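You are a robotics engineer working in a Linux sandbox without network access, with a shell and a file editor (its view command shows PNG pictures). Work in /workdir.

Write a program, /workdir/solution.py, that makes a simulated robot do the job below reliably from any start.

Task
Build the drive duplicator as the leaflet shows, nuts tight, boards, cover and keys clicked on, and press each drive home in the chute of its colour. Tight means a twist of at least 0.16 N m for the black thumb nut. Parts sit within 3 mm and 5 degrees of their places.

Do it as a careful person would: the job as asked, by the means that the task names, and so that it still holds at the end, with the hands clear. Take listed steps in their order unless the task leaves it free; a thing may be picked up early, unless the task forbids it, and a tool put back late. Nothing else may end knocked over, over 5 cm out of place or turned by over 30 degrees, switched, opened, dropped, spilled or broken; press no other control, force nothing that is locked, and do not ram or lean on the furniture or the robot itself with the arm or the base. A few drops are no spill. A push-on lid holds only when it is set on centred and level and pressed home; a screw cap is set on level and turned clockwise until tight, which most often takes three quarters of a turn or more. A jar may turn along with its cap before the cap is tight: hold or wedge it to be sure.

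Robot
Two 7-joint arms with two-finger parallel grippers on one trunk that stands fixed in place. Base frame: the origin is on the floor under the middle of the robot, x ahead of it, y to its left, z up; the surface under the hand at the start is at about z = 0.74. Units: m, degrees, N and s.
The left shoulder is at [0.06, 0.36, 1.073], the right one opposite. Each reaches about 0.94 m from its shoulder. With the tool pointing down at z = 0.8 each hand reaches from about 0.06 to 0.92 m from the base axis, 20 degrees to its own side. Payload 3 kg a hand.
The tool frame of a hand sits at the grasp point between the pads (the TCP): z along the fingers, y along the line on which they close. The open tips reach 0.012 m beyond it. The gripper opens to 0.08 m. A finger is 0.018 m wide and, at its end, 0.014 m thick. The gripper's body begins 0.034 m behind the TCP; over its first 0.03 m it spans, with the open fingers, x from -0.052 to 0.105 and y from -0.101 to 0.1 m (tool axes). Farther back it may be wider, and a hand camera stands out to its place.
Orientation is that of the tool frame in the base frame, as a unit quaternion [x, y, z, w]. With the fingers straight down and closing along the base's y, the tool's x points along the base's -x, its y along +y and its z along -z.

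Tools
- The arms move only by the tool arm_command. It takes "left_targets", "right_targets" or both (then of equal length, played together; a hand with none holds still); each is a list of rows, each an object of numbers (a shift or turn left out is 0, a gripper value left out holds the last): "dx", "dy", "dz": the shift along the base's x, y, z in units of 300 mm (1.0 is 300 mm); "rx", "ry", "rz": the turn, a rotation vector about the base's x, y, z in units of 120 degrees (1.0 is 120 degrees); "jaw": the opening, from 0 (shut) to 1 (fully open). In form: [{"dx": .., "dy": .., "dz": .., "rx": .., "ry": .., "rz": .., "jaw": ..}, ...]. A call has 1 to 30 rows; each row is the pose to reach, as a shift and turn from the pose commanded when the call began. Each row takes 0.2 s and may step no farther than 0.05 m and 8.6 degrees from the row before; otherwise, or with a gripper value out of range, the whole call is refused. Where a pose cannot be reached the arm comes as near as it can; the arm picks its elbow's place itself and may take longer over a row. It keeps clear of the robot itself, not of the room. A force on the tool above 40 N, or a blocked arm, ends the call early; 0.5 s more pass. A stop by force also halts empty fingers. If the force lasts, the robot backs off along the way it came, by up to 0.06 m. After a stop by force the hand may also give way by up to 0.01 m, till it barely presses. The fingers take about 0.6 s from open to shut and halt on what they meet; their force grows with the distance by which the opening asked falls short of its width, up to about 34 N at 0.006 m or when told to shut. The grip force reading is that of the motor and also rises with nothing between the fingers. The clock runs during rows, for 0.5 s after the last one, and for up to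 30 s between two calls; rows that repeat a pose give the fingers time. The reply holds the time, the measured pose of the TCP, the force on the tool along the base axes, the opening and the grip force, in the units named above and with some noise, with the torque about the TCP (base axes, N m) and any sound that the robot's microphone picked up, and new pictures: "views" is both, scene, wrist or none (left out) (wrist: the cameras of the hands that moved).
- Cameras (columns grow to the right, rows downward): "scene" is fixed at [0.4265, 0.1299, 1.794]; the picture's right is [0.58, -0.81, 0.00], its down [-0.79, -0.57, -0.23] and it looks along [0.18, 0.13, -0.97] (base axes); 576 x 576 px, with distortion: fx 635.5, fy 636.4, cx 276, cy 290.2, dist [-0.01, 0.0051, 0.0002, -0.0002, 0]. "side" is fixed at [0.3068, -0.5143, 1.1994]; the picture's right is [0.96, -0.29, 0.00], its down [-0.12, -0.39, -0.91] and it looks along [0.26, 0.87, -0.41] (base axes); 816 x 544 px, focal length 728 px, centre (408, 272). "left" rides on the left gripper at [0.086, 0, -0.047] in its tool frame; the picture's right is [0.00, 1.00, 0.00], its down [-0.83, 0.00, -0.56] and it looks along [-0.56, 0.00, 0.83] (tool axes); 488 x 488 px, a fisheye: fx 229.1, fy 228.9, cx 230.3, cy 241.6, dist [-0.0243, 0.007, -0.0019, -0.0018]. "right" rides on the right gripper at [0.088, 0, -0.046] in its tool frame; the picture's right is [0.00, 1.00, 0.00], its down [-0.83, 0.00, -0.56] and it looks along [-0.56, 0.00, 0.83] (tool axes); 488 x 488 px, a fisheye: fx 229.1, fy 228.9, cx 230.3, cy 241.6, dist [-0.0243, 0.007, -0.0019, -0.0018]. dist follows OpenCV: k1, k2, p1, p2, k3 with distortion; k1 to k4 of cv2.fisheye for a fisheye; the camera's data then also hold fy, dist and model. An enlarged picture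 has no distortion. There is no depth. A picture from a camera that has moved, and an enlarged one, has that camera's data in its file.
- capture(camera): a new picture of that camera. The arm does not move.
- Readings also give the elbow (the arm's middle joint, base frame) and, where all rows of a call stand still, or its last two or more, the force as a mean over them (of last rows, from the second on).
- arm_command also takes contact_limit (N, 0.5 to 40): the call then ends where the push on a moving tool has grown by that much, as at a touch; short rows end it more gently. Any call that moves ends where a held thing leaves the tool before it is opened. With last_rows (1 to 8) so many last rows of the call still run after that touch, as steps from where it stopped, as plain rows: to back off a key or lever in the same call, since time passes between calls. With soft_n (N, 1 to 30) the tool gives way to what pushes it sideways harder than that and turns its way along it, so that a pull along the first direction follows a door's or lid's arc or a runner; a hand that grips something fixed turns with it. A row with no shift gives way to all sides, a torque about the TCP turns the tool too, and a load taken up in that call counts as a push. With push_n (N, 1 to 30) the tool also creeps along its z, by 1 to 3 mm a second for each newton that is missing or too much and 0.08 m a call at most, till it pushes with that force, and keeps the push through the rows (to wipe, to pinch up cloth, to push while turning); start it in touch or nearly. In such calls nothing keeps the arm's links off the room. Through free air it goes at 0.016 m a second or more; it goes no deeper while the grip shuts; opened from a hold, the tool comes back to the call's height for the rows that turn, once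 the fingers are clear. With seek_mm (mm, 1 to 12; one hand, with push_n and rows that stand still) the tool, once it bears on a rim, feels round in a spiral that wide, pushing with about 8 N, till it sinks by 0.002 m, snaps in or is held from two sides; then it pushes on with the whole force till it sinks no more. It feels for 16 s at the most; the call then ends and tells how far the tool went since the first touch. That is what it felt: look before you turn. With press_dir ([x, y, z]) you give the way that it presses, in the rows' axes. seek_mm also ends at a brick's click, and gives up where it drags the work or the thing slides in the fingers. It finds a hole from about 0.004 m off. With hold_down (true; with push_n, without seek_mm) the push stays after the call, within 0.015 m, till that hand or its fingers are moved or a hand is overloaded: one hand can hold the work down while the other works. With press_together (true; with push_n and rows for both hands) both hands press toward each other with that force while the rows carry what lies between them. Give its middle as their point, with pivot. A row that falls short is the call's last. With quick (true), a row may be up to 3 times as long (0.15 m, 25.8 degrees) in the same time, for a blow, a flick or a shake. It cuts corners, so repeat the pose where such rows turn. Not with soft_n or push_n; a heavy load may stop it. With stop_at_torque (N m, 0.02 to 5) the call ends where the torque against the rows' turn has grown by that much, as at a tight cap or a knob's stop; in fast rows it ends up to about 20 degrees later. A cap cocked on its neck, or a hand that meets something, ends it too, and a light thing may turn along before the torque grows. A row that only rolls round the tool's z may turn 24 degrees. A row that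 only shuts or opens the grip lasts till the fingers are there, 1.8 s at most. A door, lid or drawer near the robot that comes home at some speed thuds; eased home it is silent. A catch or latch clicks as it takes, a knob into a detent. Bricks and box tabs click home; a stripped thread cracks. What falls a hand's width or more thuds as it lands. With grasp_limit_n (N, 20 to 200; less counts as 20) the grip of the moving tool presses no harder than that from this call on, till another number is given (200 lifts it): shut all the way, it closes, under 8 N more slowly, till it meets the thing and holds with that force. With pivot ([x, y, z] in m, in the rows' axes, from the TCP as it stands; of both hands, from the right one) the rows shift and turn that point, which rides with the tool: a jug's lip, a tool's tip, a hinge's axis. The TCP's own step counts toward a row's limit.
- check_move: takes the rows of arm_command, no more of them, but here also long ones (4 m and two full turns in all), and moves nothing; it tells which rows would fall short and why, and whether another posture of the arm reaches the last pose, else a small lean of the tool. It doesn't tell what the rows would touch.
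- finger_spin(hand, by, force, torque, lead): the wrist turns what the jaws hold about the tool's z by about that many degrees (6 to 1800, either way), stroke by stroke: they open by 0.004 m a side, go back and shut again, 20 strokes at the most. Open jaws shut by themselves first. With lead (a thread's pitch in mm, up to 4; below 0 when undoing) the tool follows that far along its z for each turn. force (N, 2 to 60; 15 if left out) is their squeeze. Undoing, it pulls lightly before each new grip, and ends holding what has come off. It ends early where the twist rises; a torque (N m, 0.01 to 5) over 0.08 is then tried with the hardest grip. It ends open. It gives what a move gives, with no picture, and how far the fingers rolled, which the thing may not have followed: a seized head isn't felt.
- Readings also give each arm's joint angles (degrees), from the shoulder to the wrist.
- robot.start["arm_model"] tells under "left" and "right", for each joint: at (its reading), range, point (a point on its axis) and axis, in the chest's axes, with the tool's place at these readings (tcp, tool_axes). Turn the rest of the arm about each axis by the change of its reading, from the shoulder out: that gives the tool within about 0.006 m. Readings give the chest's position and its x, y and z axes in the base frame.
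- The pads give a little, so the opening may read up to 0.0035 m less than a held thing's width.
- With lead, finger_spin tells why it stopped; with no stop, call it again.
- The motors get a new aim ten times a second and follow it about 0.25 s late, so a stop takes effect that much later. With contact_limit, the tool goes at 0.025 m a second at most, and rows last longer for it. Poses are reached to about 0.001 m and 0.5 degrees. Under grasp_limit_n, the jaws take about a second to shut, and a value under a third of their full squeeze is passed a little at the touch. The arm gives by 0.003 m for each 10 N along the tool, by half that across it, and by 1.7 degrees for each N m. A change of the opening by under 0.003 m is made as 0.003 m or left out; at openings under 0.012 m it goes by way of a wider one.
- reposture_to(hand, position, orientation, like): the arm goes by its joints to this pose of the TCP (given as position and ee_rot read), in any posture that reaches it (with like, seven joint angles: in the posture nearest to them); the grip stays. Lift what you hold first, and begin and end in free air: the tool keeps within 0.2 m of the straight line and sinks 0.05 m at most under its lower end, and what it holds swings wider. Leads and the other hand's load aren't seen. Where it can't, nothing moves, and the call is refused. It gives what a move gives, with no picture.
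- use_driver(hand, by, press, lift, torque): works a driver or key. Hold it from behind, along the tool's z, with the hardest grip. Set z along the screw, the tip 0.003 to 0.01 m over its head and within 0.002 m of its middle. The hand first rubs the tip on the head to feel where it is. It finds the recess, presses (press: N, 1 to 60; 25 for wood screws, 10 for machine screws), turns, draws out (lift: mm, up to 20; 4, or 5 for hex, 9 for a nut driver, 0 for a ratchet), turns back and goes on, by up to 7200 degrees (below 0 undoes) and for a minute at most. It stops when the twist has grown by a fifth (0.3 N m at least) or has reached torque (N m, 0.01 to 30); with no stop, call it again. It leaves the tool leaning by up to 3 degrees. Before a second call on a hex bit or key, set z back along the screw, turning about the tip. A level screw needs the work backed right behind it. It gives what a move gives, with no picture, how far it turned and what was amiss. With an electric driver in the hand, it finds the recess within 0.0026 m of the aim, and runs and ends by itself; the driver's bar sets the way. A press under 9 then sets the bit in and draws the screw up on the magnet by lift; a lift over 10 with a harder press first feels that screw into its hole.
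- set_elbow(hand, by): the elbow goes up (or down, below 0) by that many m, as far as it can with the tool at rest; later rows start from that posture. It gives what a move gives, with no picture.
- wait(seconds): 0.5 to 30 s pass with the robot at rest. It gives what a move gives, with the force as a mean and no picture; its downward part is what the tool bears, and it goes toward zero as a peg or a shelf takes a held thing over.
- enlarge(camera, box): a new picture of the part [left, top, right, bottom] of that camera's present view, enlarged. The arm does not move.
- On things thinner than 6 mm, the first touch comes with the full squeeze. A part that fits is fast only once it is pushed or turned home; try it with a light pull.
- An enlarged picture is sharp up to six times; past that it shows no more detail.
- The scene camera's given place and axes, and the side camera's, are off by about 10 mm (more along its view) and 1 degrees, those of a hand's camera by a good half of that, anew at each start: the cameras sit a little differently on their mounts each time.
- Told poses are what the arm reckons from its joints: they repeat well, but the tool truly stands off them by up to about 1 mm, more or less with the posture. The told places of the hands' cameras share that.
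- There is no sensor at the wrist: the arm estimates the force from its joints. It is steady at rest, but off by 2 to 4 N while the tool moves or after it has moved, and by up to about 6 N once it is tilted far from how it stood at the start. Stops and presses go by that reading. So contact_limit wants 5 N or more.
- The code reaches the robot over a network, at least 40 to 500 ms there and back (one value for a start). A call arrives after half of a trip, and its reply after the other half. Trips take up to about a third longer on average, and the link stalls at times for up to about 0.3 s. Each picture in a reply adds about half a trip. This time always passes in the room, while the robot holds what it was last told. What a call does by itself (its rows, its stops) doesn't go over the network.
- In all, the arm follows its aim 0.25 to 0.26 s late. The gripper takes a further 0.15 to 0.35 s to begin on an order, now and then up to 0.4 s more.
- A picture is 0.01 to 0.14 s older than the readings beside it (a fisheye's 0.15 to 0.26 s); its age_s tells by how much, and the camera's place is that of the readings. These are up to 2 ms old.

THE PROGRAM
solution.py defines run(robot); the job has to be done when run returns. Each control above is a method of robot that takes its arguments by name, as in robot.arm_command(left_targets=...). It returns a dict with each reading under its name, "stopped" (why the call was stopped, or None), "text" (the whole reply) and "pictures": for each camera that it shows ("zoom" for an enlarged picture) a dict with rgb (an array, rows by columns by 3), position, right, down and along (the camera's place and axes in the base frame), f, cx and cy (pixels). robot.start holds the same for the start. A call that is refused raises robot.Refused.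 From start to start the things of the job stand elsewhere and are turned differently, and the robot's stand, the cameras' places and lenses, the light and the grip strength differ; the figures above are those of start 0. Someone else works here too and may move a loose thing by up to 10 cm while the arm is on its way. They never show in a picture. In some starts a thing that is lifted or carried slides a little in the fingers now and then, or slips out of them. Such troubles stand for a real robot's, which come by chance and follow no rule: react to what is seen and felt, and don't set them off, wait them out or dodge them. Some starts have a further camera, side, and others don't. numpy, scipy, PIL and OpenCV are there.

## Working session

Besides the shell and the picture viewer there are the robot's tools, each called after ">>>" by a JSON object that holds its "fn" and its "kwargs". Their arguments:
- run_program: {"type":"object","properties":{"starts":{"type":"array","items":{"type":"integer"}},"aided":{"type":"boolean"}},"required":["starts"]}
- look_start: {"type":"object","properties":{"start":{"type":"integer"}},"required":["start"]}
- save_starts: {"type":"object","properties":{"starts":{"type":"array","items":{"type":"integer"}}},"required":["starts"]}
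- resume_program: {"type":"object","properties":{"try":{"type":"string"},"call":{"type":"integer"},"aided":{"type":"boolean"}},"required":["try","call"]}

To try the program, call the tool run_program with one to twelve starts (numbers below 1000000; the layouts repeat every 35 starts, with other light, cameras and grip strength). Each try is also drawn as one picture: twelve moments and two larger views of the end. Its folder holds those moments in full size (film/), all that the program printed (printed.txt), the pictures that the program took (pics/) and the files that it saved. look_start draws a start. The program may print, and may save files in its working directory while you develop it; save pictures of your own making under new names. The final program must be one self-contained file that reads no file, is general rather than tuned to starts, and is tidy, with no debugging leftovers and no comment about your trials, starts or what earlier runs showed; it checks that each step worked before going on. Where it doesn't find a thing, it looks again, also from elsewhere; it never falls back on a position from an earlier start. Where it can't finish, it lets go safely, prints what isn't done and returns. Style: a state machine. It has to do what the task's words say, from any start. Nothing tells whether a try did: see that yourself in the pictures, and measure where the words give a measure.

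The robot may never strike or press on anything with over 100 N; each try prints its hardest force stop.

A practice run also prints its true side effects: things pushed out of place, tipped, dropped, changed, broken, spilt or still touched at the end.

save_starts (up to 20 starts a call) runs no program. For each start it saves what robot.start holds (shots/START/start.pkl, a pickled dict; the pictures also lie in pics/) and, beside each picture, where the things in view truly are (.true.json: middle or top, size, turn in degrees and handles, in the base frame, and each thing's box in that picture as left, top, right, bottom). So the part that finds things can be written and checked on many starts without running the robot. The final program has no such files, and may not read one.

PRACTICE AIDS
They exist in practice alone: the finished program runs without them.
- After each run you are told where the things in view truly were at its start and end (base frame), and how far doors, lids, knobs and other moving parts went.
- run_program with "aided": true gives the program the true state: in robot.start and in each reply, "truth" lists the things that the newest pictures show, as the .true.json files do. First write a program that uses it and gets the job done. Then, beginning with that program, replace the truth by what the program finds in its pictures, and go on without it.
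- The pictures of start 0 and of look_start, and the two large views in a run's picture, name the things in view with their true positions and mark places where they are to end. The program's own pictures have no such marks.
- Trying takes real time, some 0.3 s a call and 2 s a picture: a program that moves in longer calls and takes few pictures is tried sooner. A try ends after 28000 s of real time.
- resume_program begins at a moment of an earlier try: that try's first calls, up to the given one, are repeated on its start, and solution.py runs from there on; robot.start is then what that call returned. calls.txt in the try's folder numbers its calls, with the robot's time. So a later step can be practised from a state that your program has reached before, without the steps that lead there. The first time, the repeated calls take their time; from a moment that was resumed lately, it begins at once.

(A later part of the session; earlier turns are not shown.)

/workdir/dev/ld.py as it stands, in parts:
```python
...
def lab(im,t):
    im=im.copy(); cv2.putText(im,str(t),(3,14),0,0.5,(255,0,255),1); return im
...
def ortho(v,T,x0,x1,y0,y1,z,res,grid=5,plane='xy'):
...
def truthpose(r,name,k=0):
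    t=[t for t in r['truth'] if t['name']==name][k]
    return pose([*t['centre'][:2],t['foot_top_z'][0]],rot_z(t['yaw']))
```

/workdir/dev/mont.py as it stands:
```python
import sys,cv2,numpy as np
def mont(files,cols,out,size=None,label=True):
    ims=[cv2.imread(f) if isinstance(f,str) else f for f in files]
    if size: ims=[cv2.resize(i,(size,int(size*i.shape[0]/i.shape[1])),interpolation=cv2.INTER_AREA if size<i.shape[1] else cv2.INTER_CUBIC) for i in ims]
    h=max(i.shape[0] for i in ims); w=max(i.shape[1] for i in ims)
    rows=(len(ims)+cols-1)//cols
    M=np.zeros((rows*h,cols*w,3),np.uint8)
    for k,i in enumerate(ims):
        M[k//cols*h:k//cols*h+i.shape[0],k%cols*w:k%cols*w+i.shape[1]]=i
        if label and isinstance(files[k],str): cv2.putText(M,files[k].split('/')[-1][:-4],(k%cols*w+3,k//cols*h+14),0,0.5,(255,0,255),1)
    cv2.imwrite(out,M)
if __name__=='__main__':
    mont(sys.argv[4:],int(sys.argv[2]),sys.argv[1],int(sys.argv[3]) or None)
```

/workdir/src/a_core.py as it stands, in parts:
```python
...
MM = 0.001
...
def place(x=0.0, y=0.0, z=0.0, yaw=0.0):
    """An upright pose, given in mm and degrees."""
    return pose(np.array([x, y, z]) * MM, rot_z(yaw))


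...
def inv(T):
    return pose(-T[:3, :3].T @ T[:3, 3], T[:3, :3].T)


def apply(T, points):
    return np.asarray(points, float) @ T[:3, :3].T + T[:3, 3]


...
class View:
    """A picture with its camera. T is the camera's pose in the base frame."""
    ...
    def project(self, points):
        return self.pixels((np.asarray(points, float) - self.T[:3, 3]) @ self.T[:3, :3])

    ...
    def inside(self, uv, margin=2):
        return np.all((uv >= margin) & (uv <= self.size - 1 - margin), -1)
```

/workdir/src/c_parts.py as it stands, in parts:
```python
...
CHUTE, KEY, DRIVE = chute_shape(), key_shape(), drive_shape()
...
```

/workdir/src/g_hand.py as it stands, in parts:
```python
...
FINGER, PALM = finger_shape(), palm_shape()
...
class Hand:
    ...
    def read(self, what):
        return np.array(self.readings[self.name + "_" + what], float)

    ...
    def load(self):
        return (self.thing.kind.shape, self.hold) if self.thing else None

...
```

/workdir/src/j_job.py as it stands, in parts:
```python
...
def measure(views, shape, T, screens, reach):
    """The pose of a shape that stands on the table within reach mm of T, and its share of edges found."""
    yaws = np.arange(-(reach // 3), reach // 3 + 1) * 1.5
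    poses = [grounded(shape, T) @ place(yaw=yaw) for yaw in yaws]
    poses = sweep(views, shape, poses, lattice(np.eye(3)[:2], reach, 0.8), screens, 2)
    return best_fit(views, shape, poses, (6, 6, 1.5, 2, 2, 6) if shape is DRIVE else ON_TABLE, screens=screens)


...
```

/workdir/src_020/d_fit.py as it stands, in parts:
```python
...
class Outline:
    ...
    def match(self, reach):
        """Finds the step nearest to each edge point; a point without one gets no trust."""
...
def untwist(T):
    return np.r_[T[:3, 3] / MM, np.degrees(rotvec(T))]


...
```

View /workdir/v/a.png

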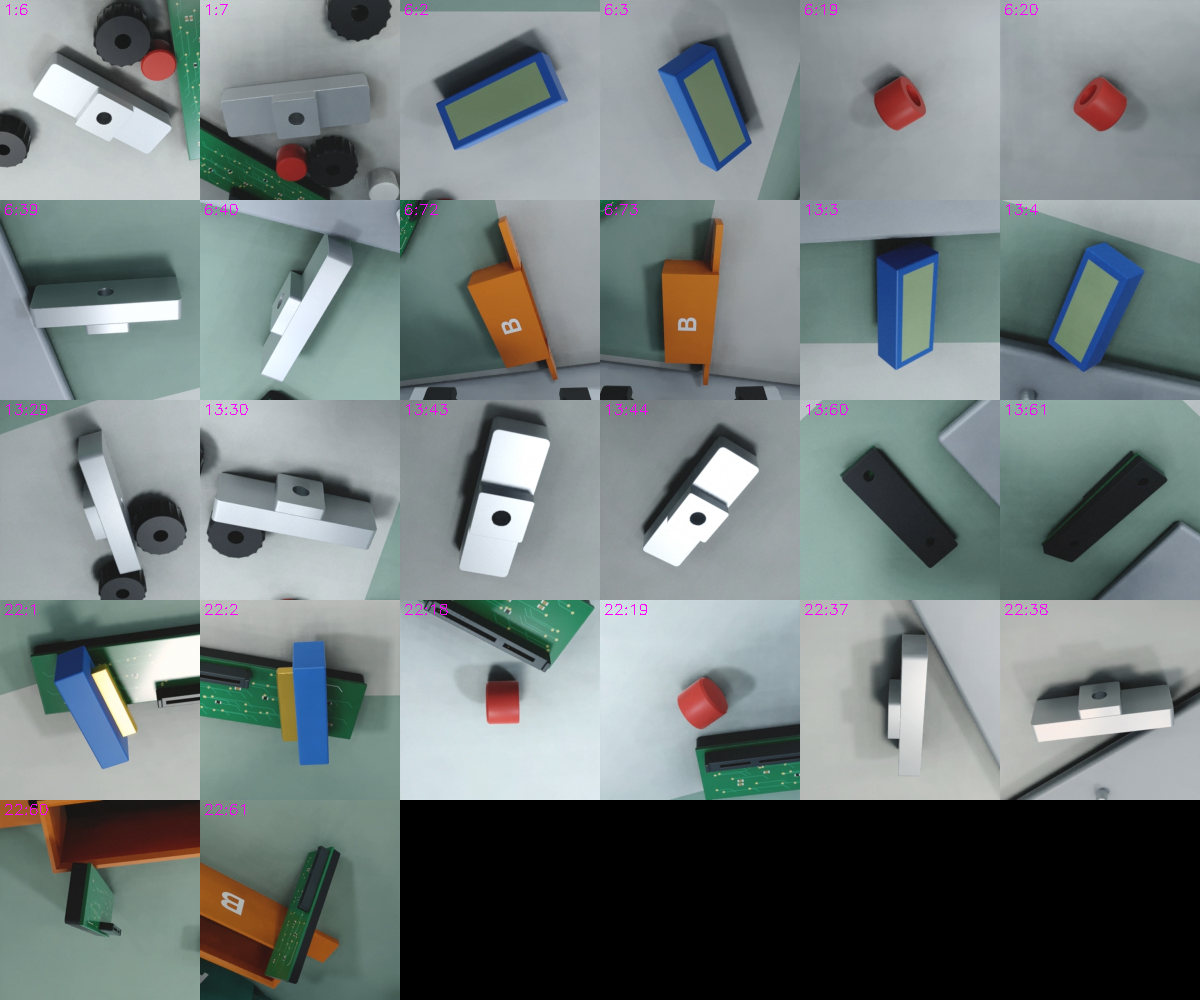

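```bash
cd /workdir
cat > dev/t45.py <<'E'
exec(open('/workdir/dev/ld.py').read())
import re,os
out=[]
for d in sorted(glob.glob('runs/02[0-3]_start*')):
    for l in open(d+'/log.txt'):
        m=re.match(r'== (teal|orange) drive.* pic (\d+)',l)
        if m:
            rs=[]
            for k in (0,1):
                f=glob.glob(d+'/p%03d_sight.pkl'%(int(m[2])+k))
                if f:
                    r=pickle.load(open(f[0],'rb')); 
                    if not rs or np.allclose(r['tool'],rs[0]['tool'],atol=1e-3): rs.append(r)
            if rs: out.append((d[5:],m[1],rs))
pickle.dump(out,open('/tmp/drives.pkl','wb')); print(len(out))
E
python3 dev/t45.py; cat > dev/dr.py <<'E'
exec(open('/workdir/dev/ld.py').read())
def drive_cases():
    for d,c,rs in pickle.load(open('/tmp/drives.pkl','rb')):
        vs=[]
        for r in rs:
            r['pic']['rgb']=cv2.imdecode(r['pic']['rgb'],1); v=View(r['pic']); v.T=v.told@r['fix']; v.tool=r['tool']; v.screens=[(PALM if a else FINGER,T,g) for a,T,g in r['screens']]; vs.append(v)
        names={'teal':'source drive','orange':'target drive'}
        t=[t for t in rs[0]['truth'] if t['name']==names[c]]
        if not t or t[0]['tilt']>3: continue
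        T=truthpose(rs[0],names[c]); other=[(DRIVE,truthpose(rs[0],n),0.5*MM) for n in names.values() if n!=names[c] and any(t['name']==n for t in rs[0]['truth'])]
        yield d,c,vs,T,other
E
cat > dev/t46.py <<'E'
exec(open('/workdir/dev/dr.py').read())
ims=[]
for d,c,vs,T0,scr in drive_cases():
    T,s=measure(vs,DRIVE,T0,scr,6); T2,s2=measure(vs,DRIVE,T0@place(yaw=180),scr,6)
    print(d,c,len(vs),'%.2f %.2f'%(s,s2),untwist(inv(T0)@T).round(1))
    v=max(vs,key=lambda v:v.inside(v.project(apply(T,DRIVE.point[DRIVE.point[:,2]>0.14]))).sum())
    ims.append(lab(ortho(v,T,-55,55,-20,20,145,0.37,0),d[:3]+d[9:]+c[0]))
ims+=[ims[0]*0]*(-len(ims)%4)
cv2.imwrite('v/a.png',np.vstack([np.hstack(ims[i:i+4]) for i in range(0,len(ims),4)]))
E
OMP_NUM_THREADS=1 python3 dev/t46.py
```

```text
38
020_start1 orange 1 0.82 0.62 [ 0.   0.6  0.7 -0.   0.1 -0.7]
020_start1 teal 2 0.69 0.69 [-0.   0.8 -1.1 -0.1 -0.3 -0.5]
020_start6 orange 1 0.85 0.72 [-0.2  1.4 -0.6  0.   0.1  0.2]
020_start6 teal 1 0.87 0.70 [ 0.1  1.9 -0.5  0.   0.   0.5]
020_start6 teal 1 0.83 0.72 [ 0.  -1.5  0.2 -0.5  0.4  0.4]
021_start0 teal 1 0.76 0.71 [-0.1 -1.1 -0.4 -0.2  0.1  0.5]
021_start0 teal 1 0.00 0.00 [ 5.8  6.9  2.   0.   0.  -3. ]
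021_start2 orange 2 0.69 0.56 [-3.9  2.3 -1.1  0.6  0.9 -0.6]
021_start4 orange 1 0.79 0.76 [-0.  -1.2  0.7  0.  -0.2 -0. ]
021_start5 orange 1 0.82 0.75 [ 1.3 -0.1 -0.2 -0.4  0.  -0.3]
021_start5 orange 1 0.81 0.72 [ 1.9 -0.2 -0.5 -0.4 -0.1 -0.2]
021_start5 orange 1 0.82 0.76 [-0.   0.1  0.2 -0.3 -0.1 -0.4]
021_start5 orange 1 0.88 0.73 [ 0.   1.  -0.  -0.6  0.1 -0.4]
021_start7 orange 2 0.61 0.63 [ 5.   0.2 -1.1 -0.3 -0.8 -0.6]
022_start10 orange 2 0.62 0.67 [-3.5  2.   0.3  0.6  0.5  0.2]
022_start10 teal 2 0.68 0.68 [-3.   0.8  0.5  0.1  0.3  0.4]
022_start10 teal 2 0.68 0.70 [-3.   0.8  0.6  0.2  0.3  0.4]
022_start10 teal 1 0.77 0.69 [ 0.2 -1.4  0.4 -0.7  0.  -0.6]
022_start11 orange 1 0.68 0.71 [-2.9  0.9 -0.4 -0.3  0.7  0.4]
022_start11 teal 2 0.62 0.62 [-3.2  2.2 -0.8  0.3  0.5  0.2]
022_start11 teal 1 0.75 0.73 [ 1.8  3.9 -0.8  1.3 -1.1  0.4]
022_start11 teal 1 0.77 0.72 [-1.6 -1.7  1.2 -0.1 -0.2 -0.4]
022_start11 teal 1 0.73 0.76 [-1.8  0.1  0.8 -0.2  0.3 -0.7]
022_start11 teal 1 0.78 0.77 [-1.8  0.7  0.7 -0.1  0.3 -0.7]
023_start13 orange 1 0.81 0.71 [ 0.1  1.5  0.6  0.1  0.3 -0.2]
023_start13 teal 1 0.67 0.61 [ 0.2  1.2  0.7  0.1  0.3 -0.1]
023_start15 orange 1 0.70 0.73 [-2.4  0.5 -0.6 -0.1  0.3  0.7]
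023_start15 teal 1 0.60 0.70 [-4.5  2.7 -1.6  0.8  0.8  0.8]
023_start15 teal 1 0.78 0.57 [-1.2 -1.6  0.2  0.   0.   0.9]
023_start15 teal 1 0.79 0.73 [-1.7  0.3 -0.2  0.  -0.   0.7]
023_start20 orange 2 0.68 0.70 [ 1.1  1.5 -0.5 -0.  -0.3  0.3]
023_start20 orange 1 0.81 0.71 [-2.6 -0.7 -0.6 -0.2 -0.   0.5]
023_start20 orange 1 0.81 0.74 [-2.6 -1.  -0.6 -0.2 -0.   0.5]
023_start20 teal 2 0.68 0.69 [-4.8  0.8 -1.   0.6  0.6  0.5]
023_start20 teal 1 0.76 0.61 [ 0.4 -1.3  0.5 -0.4 -0.3 -0.5]
023_start20 orange 1 0.69 0.73 [-3.1 -2.3  1.3 -1.1  0.1 -0. ]
023_start22 orange 1 0.78 0.74 [-2.2 -0.6  0.5 -0.1  0.2  0.6]
023_start22 teal 1 0.81 0.67 [-2.1 -0.8  0.6 -0.1  0.1  0.5]
```

View /workdir/v/a.png

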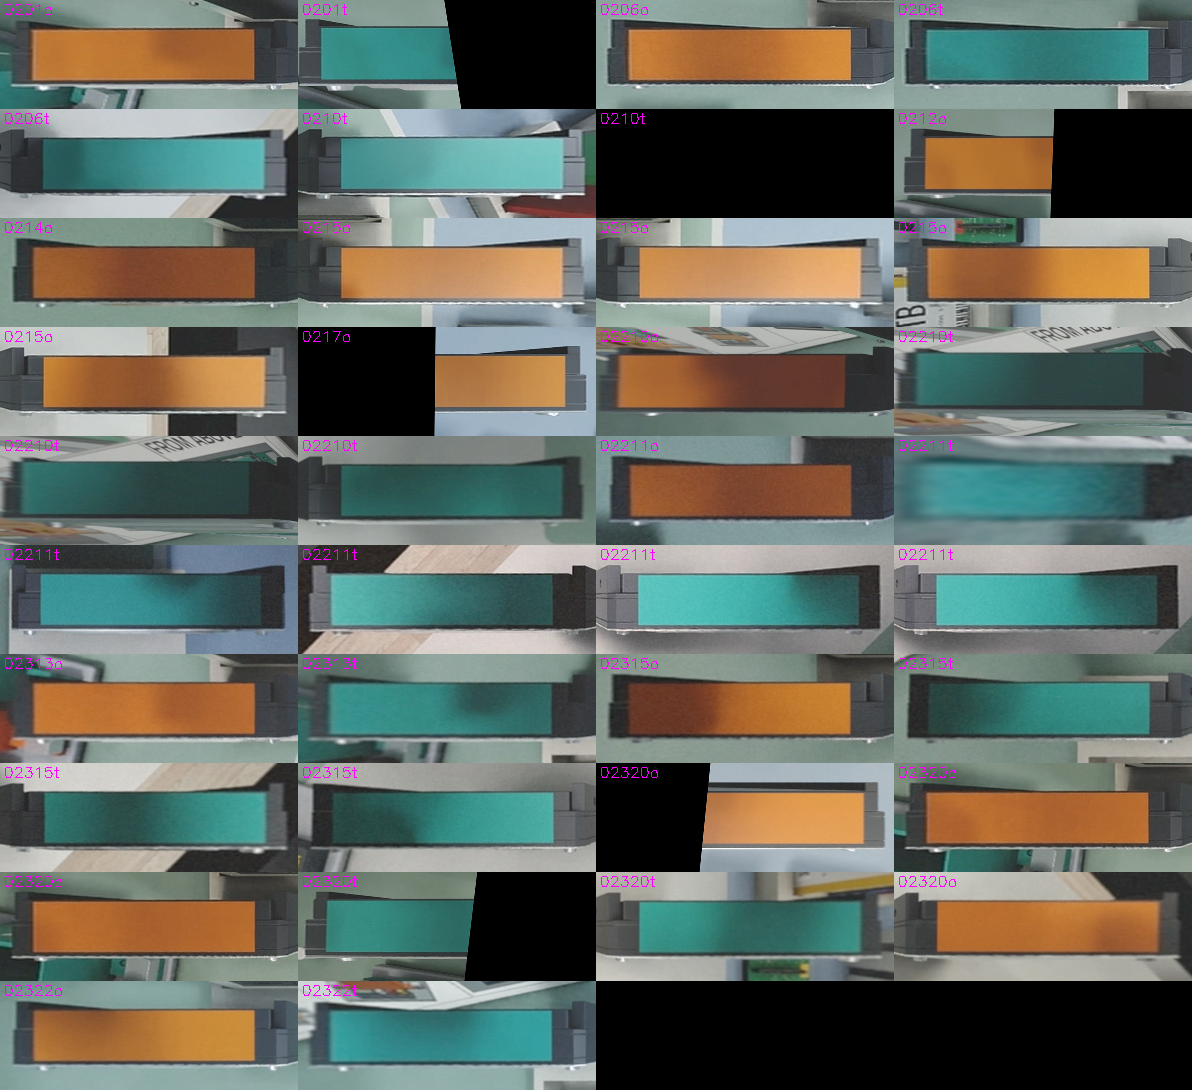

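```bash
cd /workdir && ls -la . src dev | head -120 && wc -l src/*.py
```

```text
.:
total 164
drwxr-xr-x 10 agent agent   4096 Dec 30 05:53 .
drwxr-xr-x 22 root  root    4096 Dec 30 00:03 ..
drwxr-xr-x  3 agent agent   4096 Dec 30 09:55 dev
-rw-r--r--  1 agent agent      0 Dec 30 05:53 log.txt
drwxr-xr-x  2 agent agent   4096 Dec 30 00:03 pics
drwxr-xr-x 76 agent agent   4096 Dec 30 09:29 runs
drwxr-xr-x 37 agent agent   4096 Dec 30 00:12 shots
-rw-r--r--  1 agent agent 113561 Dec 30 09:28 solution.py
drwxr-xr-x  2 agent agent   4096 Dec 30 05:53 src
drwxr-xr-x  2 agent agent   4096 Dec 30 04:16 src_020
drwxr-xr-x  3 agent agent   4096 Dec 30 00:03 start0
drwxr-xr-x  2 agent agent   4096 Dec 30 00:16 v

dev:
total 424
drwxr-xr-x  3 agent agent  4096 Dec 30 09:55 .
drwxr-xr-x 10 agent agent  4096 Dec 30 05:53 ..
-rw-r--r--  1 agent agent  9610 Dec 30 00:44 B2.pkl
-rw-r--r--  1 agent agent 10034 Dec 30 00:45 B4.pkl
-rw-r--r--  1 agent agent   278 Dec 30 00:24 E1.pkl
-rw-r--r--  1 agent agent   541 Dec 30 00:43 E8.pkl
-rw-r--r--  1 agent agent   868 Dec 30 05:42 al.py
-rw-r--r--  1 agent agent  1523 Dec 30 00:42 b1.py
-rw-r--r--  1 agent agent   414 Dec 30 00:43 b2.py
-rw-r--r--  1 agent agent   247 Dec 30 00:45 b3.py
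-rw-r--r--  1 agent agent   826 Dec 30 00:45 b4.py
-rw-r--r--  1 agent agent   270 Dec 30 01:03 build.py
-rw-r--r--  1 agent agent  4485 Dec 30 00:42 bundle.py
drwxr-xr-x  2 agent agent  4096 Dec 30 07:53 cache
-rw-r--r--  1 agent agent  2615 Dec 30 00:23 cal0.py
-rw-r--r--  1 agent agent   457 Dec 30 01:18 cal_13_0.pkl
-rw-r--r--  1 agent agent   457 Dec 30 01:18 cal_13_1.pkl
-rw-r--r--  1 agent agent   457 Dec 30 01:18 cal_13_10.pkl
-rw-r--r--  1 agent agent   457 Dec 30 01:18 cal_13_12.pkl
-rw-r--r--  1 agent agent   457 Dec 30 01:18 cal_13_15.pkl
-rw-r--r--  1 agent agent   457 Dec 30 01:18 cal_13_22.pkl
-rw-r--r--  1 agent agent   457 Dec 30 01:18 cal_13_26.pkl
-rw-r--r--  1 agent agent   457 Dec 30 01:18 cal_13_31.pkl
-rw-r--r--  1 agent agent   457 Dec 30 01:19 cal_13_33.pkl
-rw-r--r--  1 agent agent   457 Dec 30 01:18 cal_13_4.pkl
-rw-r--r--  1 agent agent   394 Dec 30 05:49 clampyaw.py
-rw-r--r--  1 agent agent   714 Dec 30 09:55 dr.py
-rw-r--r--  1 agent agent  1119 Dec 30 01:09 ds.py
-rw-r--r--  1 agent agent     1 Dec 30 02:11 e0.py
-rw-r--r--  1 agent agent  1193 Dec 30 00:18 e1.py
-rw-r--r--  1 agent agent    16 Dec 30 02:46 e10.py
-rw-r--r--  1 agent agent   187 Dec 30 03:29 e11.py
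-rw-r--r--  1 agent agent  2935 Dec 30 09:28 e12.py
-rw-r--r--  1 agent agent  2305 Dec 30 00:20 e2.py
-rw-r--r--  1 agent agent  2287 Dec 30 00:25 e3.py
-rw-r--r--  1 agent agent  3003 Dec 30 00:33 e4.py
-rw-r--r--  1 agent agent  1905 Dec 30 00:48 e5.py
-rw-r--r--  1 agent agent  1259 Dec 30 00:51 e6.py
-rw-r--r--  1 agent agent   472 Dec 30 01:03 e7.py
-rw-r--r--  1 agent agent   320 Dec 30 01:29 e8.py
-rw-r--r--  1 agent agent   657 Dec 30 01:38 e9.py
-rw-r--r--  1 agent agent  3651 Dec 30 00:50 exp_lib.py
-rw-r--r--  1 agent agent  2645 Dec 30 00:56 feas.py
-rw-r--r--  1 agent agent  5450 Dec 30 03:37 feas2.py
-rw-r--r--  1 agent agent 26403 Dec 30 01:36 found13.pkl
-rw-r--r--  1 agent agent  6357 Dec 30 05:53 hooks.py
-rw-r--r--  1 agent agent  2451 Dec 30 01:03 ld.py
-rwxr-xr-x  1 agent agent   428 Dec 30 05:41 lg.sh
-rw-r--r--  1 agent agent  1113 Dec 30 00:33 m1.py
-rw-r--r--  1 agent agent  3809 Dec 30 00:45 models.py
-rw-r--r--  1 agent agent   804 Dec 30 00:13 mont.py
-rw-r--r--  1 agent agent   529 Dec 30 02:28 show.py
-rwxr-xr-x  1 agent agent   354 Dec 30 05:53 sm.sh
-rw-r--r--  1 agent agent   829 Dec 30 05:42 spins.py
-rw-r--r--  1 agent agent   428 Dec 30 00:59 stat.py
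-rw-r--r--  1 agent agent   315 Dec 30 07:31 sub.py
-rw-r--r--  1 agent agent   822 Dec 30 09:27 sv.py
-rw-r--r--  1 agent agent   602 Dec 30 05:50 t1.py
-rw-r--r--  1 agent agent  1461 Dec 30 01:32 t10.py
-rw-r--r--  1 agent agent  1570 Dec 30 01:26 t11.py
-rw-r--r--  1 agent agent  1196 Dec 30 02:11 t12.py
-rw-r--r--  1 agent agent   470 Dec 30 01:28 t13.py
-rw-r--r--  1 agent agent   997 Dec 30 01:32 t14.py
-rw-r--r--  1 agent agent  1053 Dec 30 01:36 t15.py
-rw-r--r--  1 agent agent   173 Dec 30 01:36 t16.py
-rw-r--r--  1 agent agent   975 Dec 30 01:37 t17.py
-rw-r--r--  1 agent agent   615 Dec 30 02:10 t18.py
-rw-r--r--  1 agent agent  3373 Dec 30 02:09 t19.py
-rw-r--r--  1 agent agent   592 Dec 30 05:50 t2.py
-rw-r--r--  1 agent agent  1394 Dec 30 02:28 t20.py
-rw-r--r--  1 agent agent   668 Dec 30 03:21 t21.py
-rw-r--r--  1 agent agent   709 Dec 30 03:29 t22.py
-rw-r--r--  1 agent agent   849 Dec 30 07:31 t3.py
-rw-r--r--  1 agent agent   813 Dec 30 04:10 t30.py
-rw-r--r--  1 agent agent  2518 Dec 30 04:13 t31.py
-rw-r--r--  1 agent agent   666 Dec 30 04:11 t32.py
-rw-r--r--  1 agent agent   674 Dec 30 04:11 t33.py
-rw-r--r--  1 agent agent   841 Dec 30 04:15 t34.py
-rw-r--r--  1 agent agent   383 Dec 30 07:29 t4.py
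-rw-r--r--  1 agent agent  1040 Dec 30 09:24 t40.py
-rw-r--r--  1 agent agent   513 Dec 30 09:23 t41.py
-rw-r--r--  1 agent agent  1008 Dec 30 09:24 t42.py
-rw-r--r--  1 agent agent  1364 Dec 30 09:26 t43.py
-rw-r--r--  1 agent agent  1120 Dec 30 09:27 t44.py
-rw-r--r--  1 agent agent   607 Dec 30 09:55 t45.py
-rw-r--r--  1 agent agent   526 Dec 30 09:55 t46.py
-rw-r--r--  1 agent agent   816 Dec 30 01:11 t5.py
-rw-r--r--  1 agent agent   962 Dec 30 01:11 t6.py
-rw-r--r--  1 agent agent  1576 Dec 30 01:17 t7.py
-rw-r--r--  1 agent agent  1665 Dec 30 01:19 t8.py
-rw-r--r--  1 agent agent   491 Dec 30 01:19 t9.py
-rw-r--r--  1 agent agent   273 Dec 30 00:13 truth.py
-rw-r--r--  1 agent agent  1561 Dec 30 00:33 tune.py

src:
total 136
drwxr-xr-x  2 agent agent  4096 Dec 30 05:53 .
drwxr-xr-x 10 agent agent  4096 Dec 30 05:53 ..
-rw-r--r--  1 agent agent  4986 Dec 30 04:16 a_core.py
-rw-r--r--  1 agent agent  8313 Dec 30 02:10 b_shape.py
-rw-r--r--  1 agent agent 13492 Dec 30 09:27 c_parts.py
-rw-r--r--  1 agent agent  8593 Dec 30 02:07 d_fit.py
   164 src/a_core.py
   161 src/b_shape.py
   263 src/c_parts.py
   171 src/d_fit.py
    78 src/e_arm.py
   198 src/f_plan.py
   170 src/g_hand.py
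   258 src/h_find.py
   304 src/i_cell.py
   363 src/j_job.py
  2130 total
```

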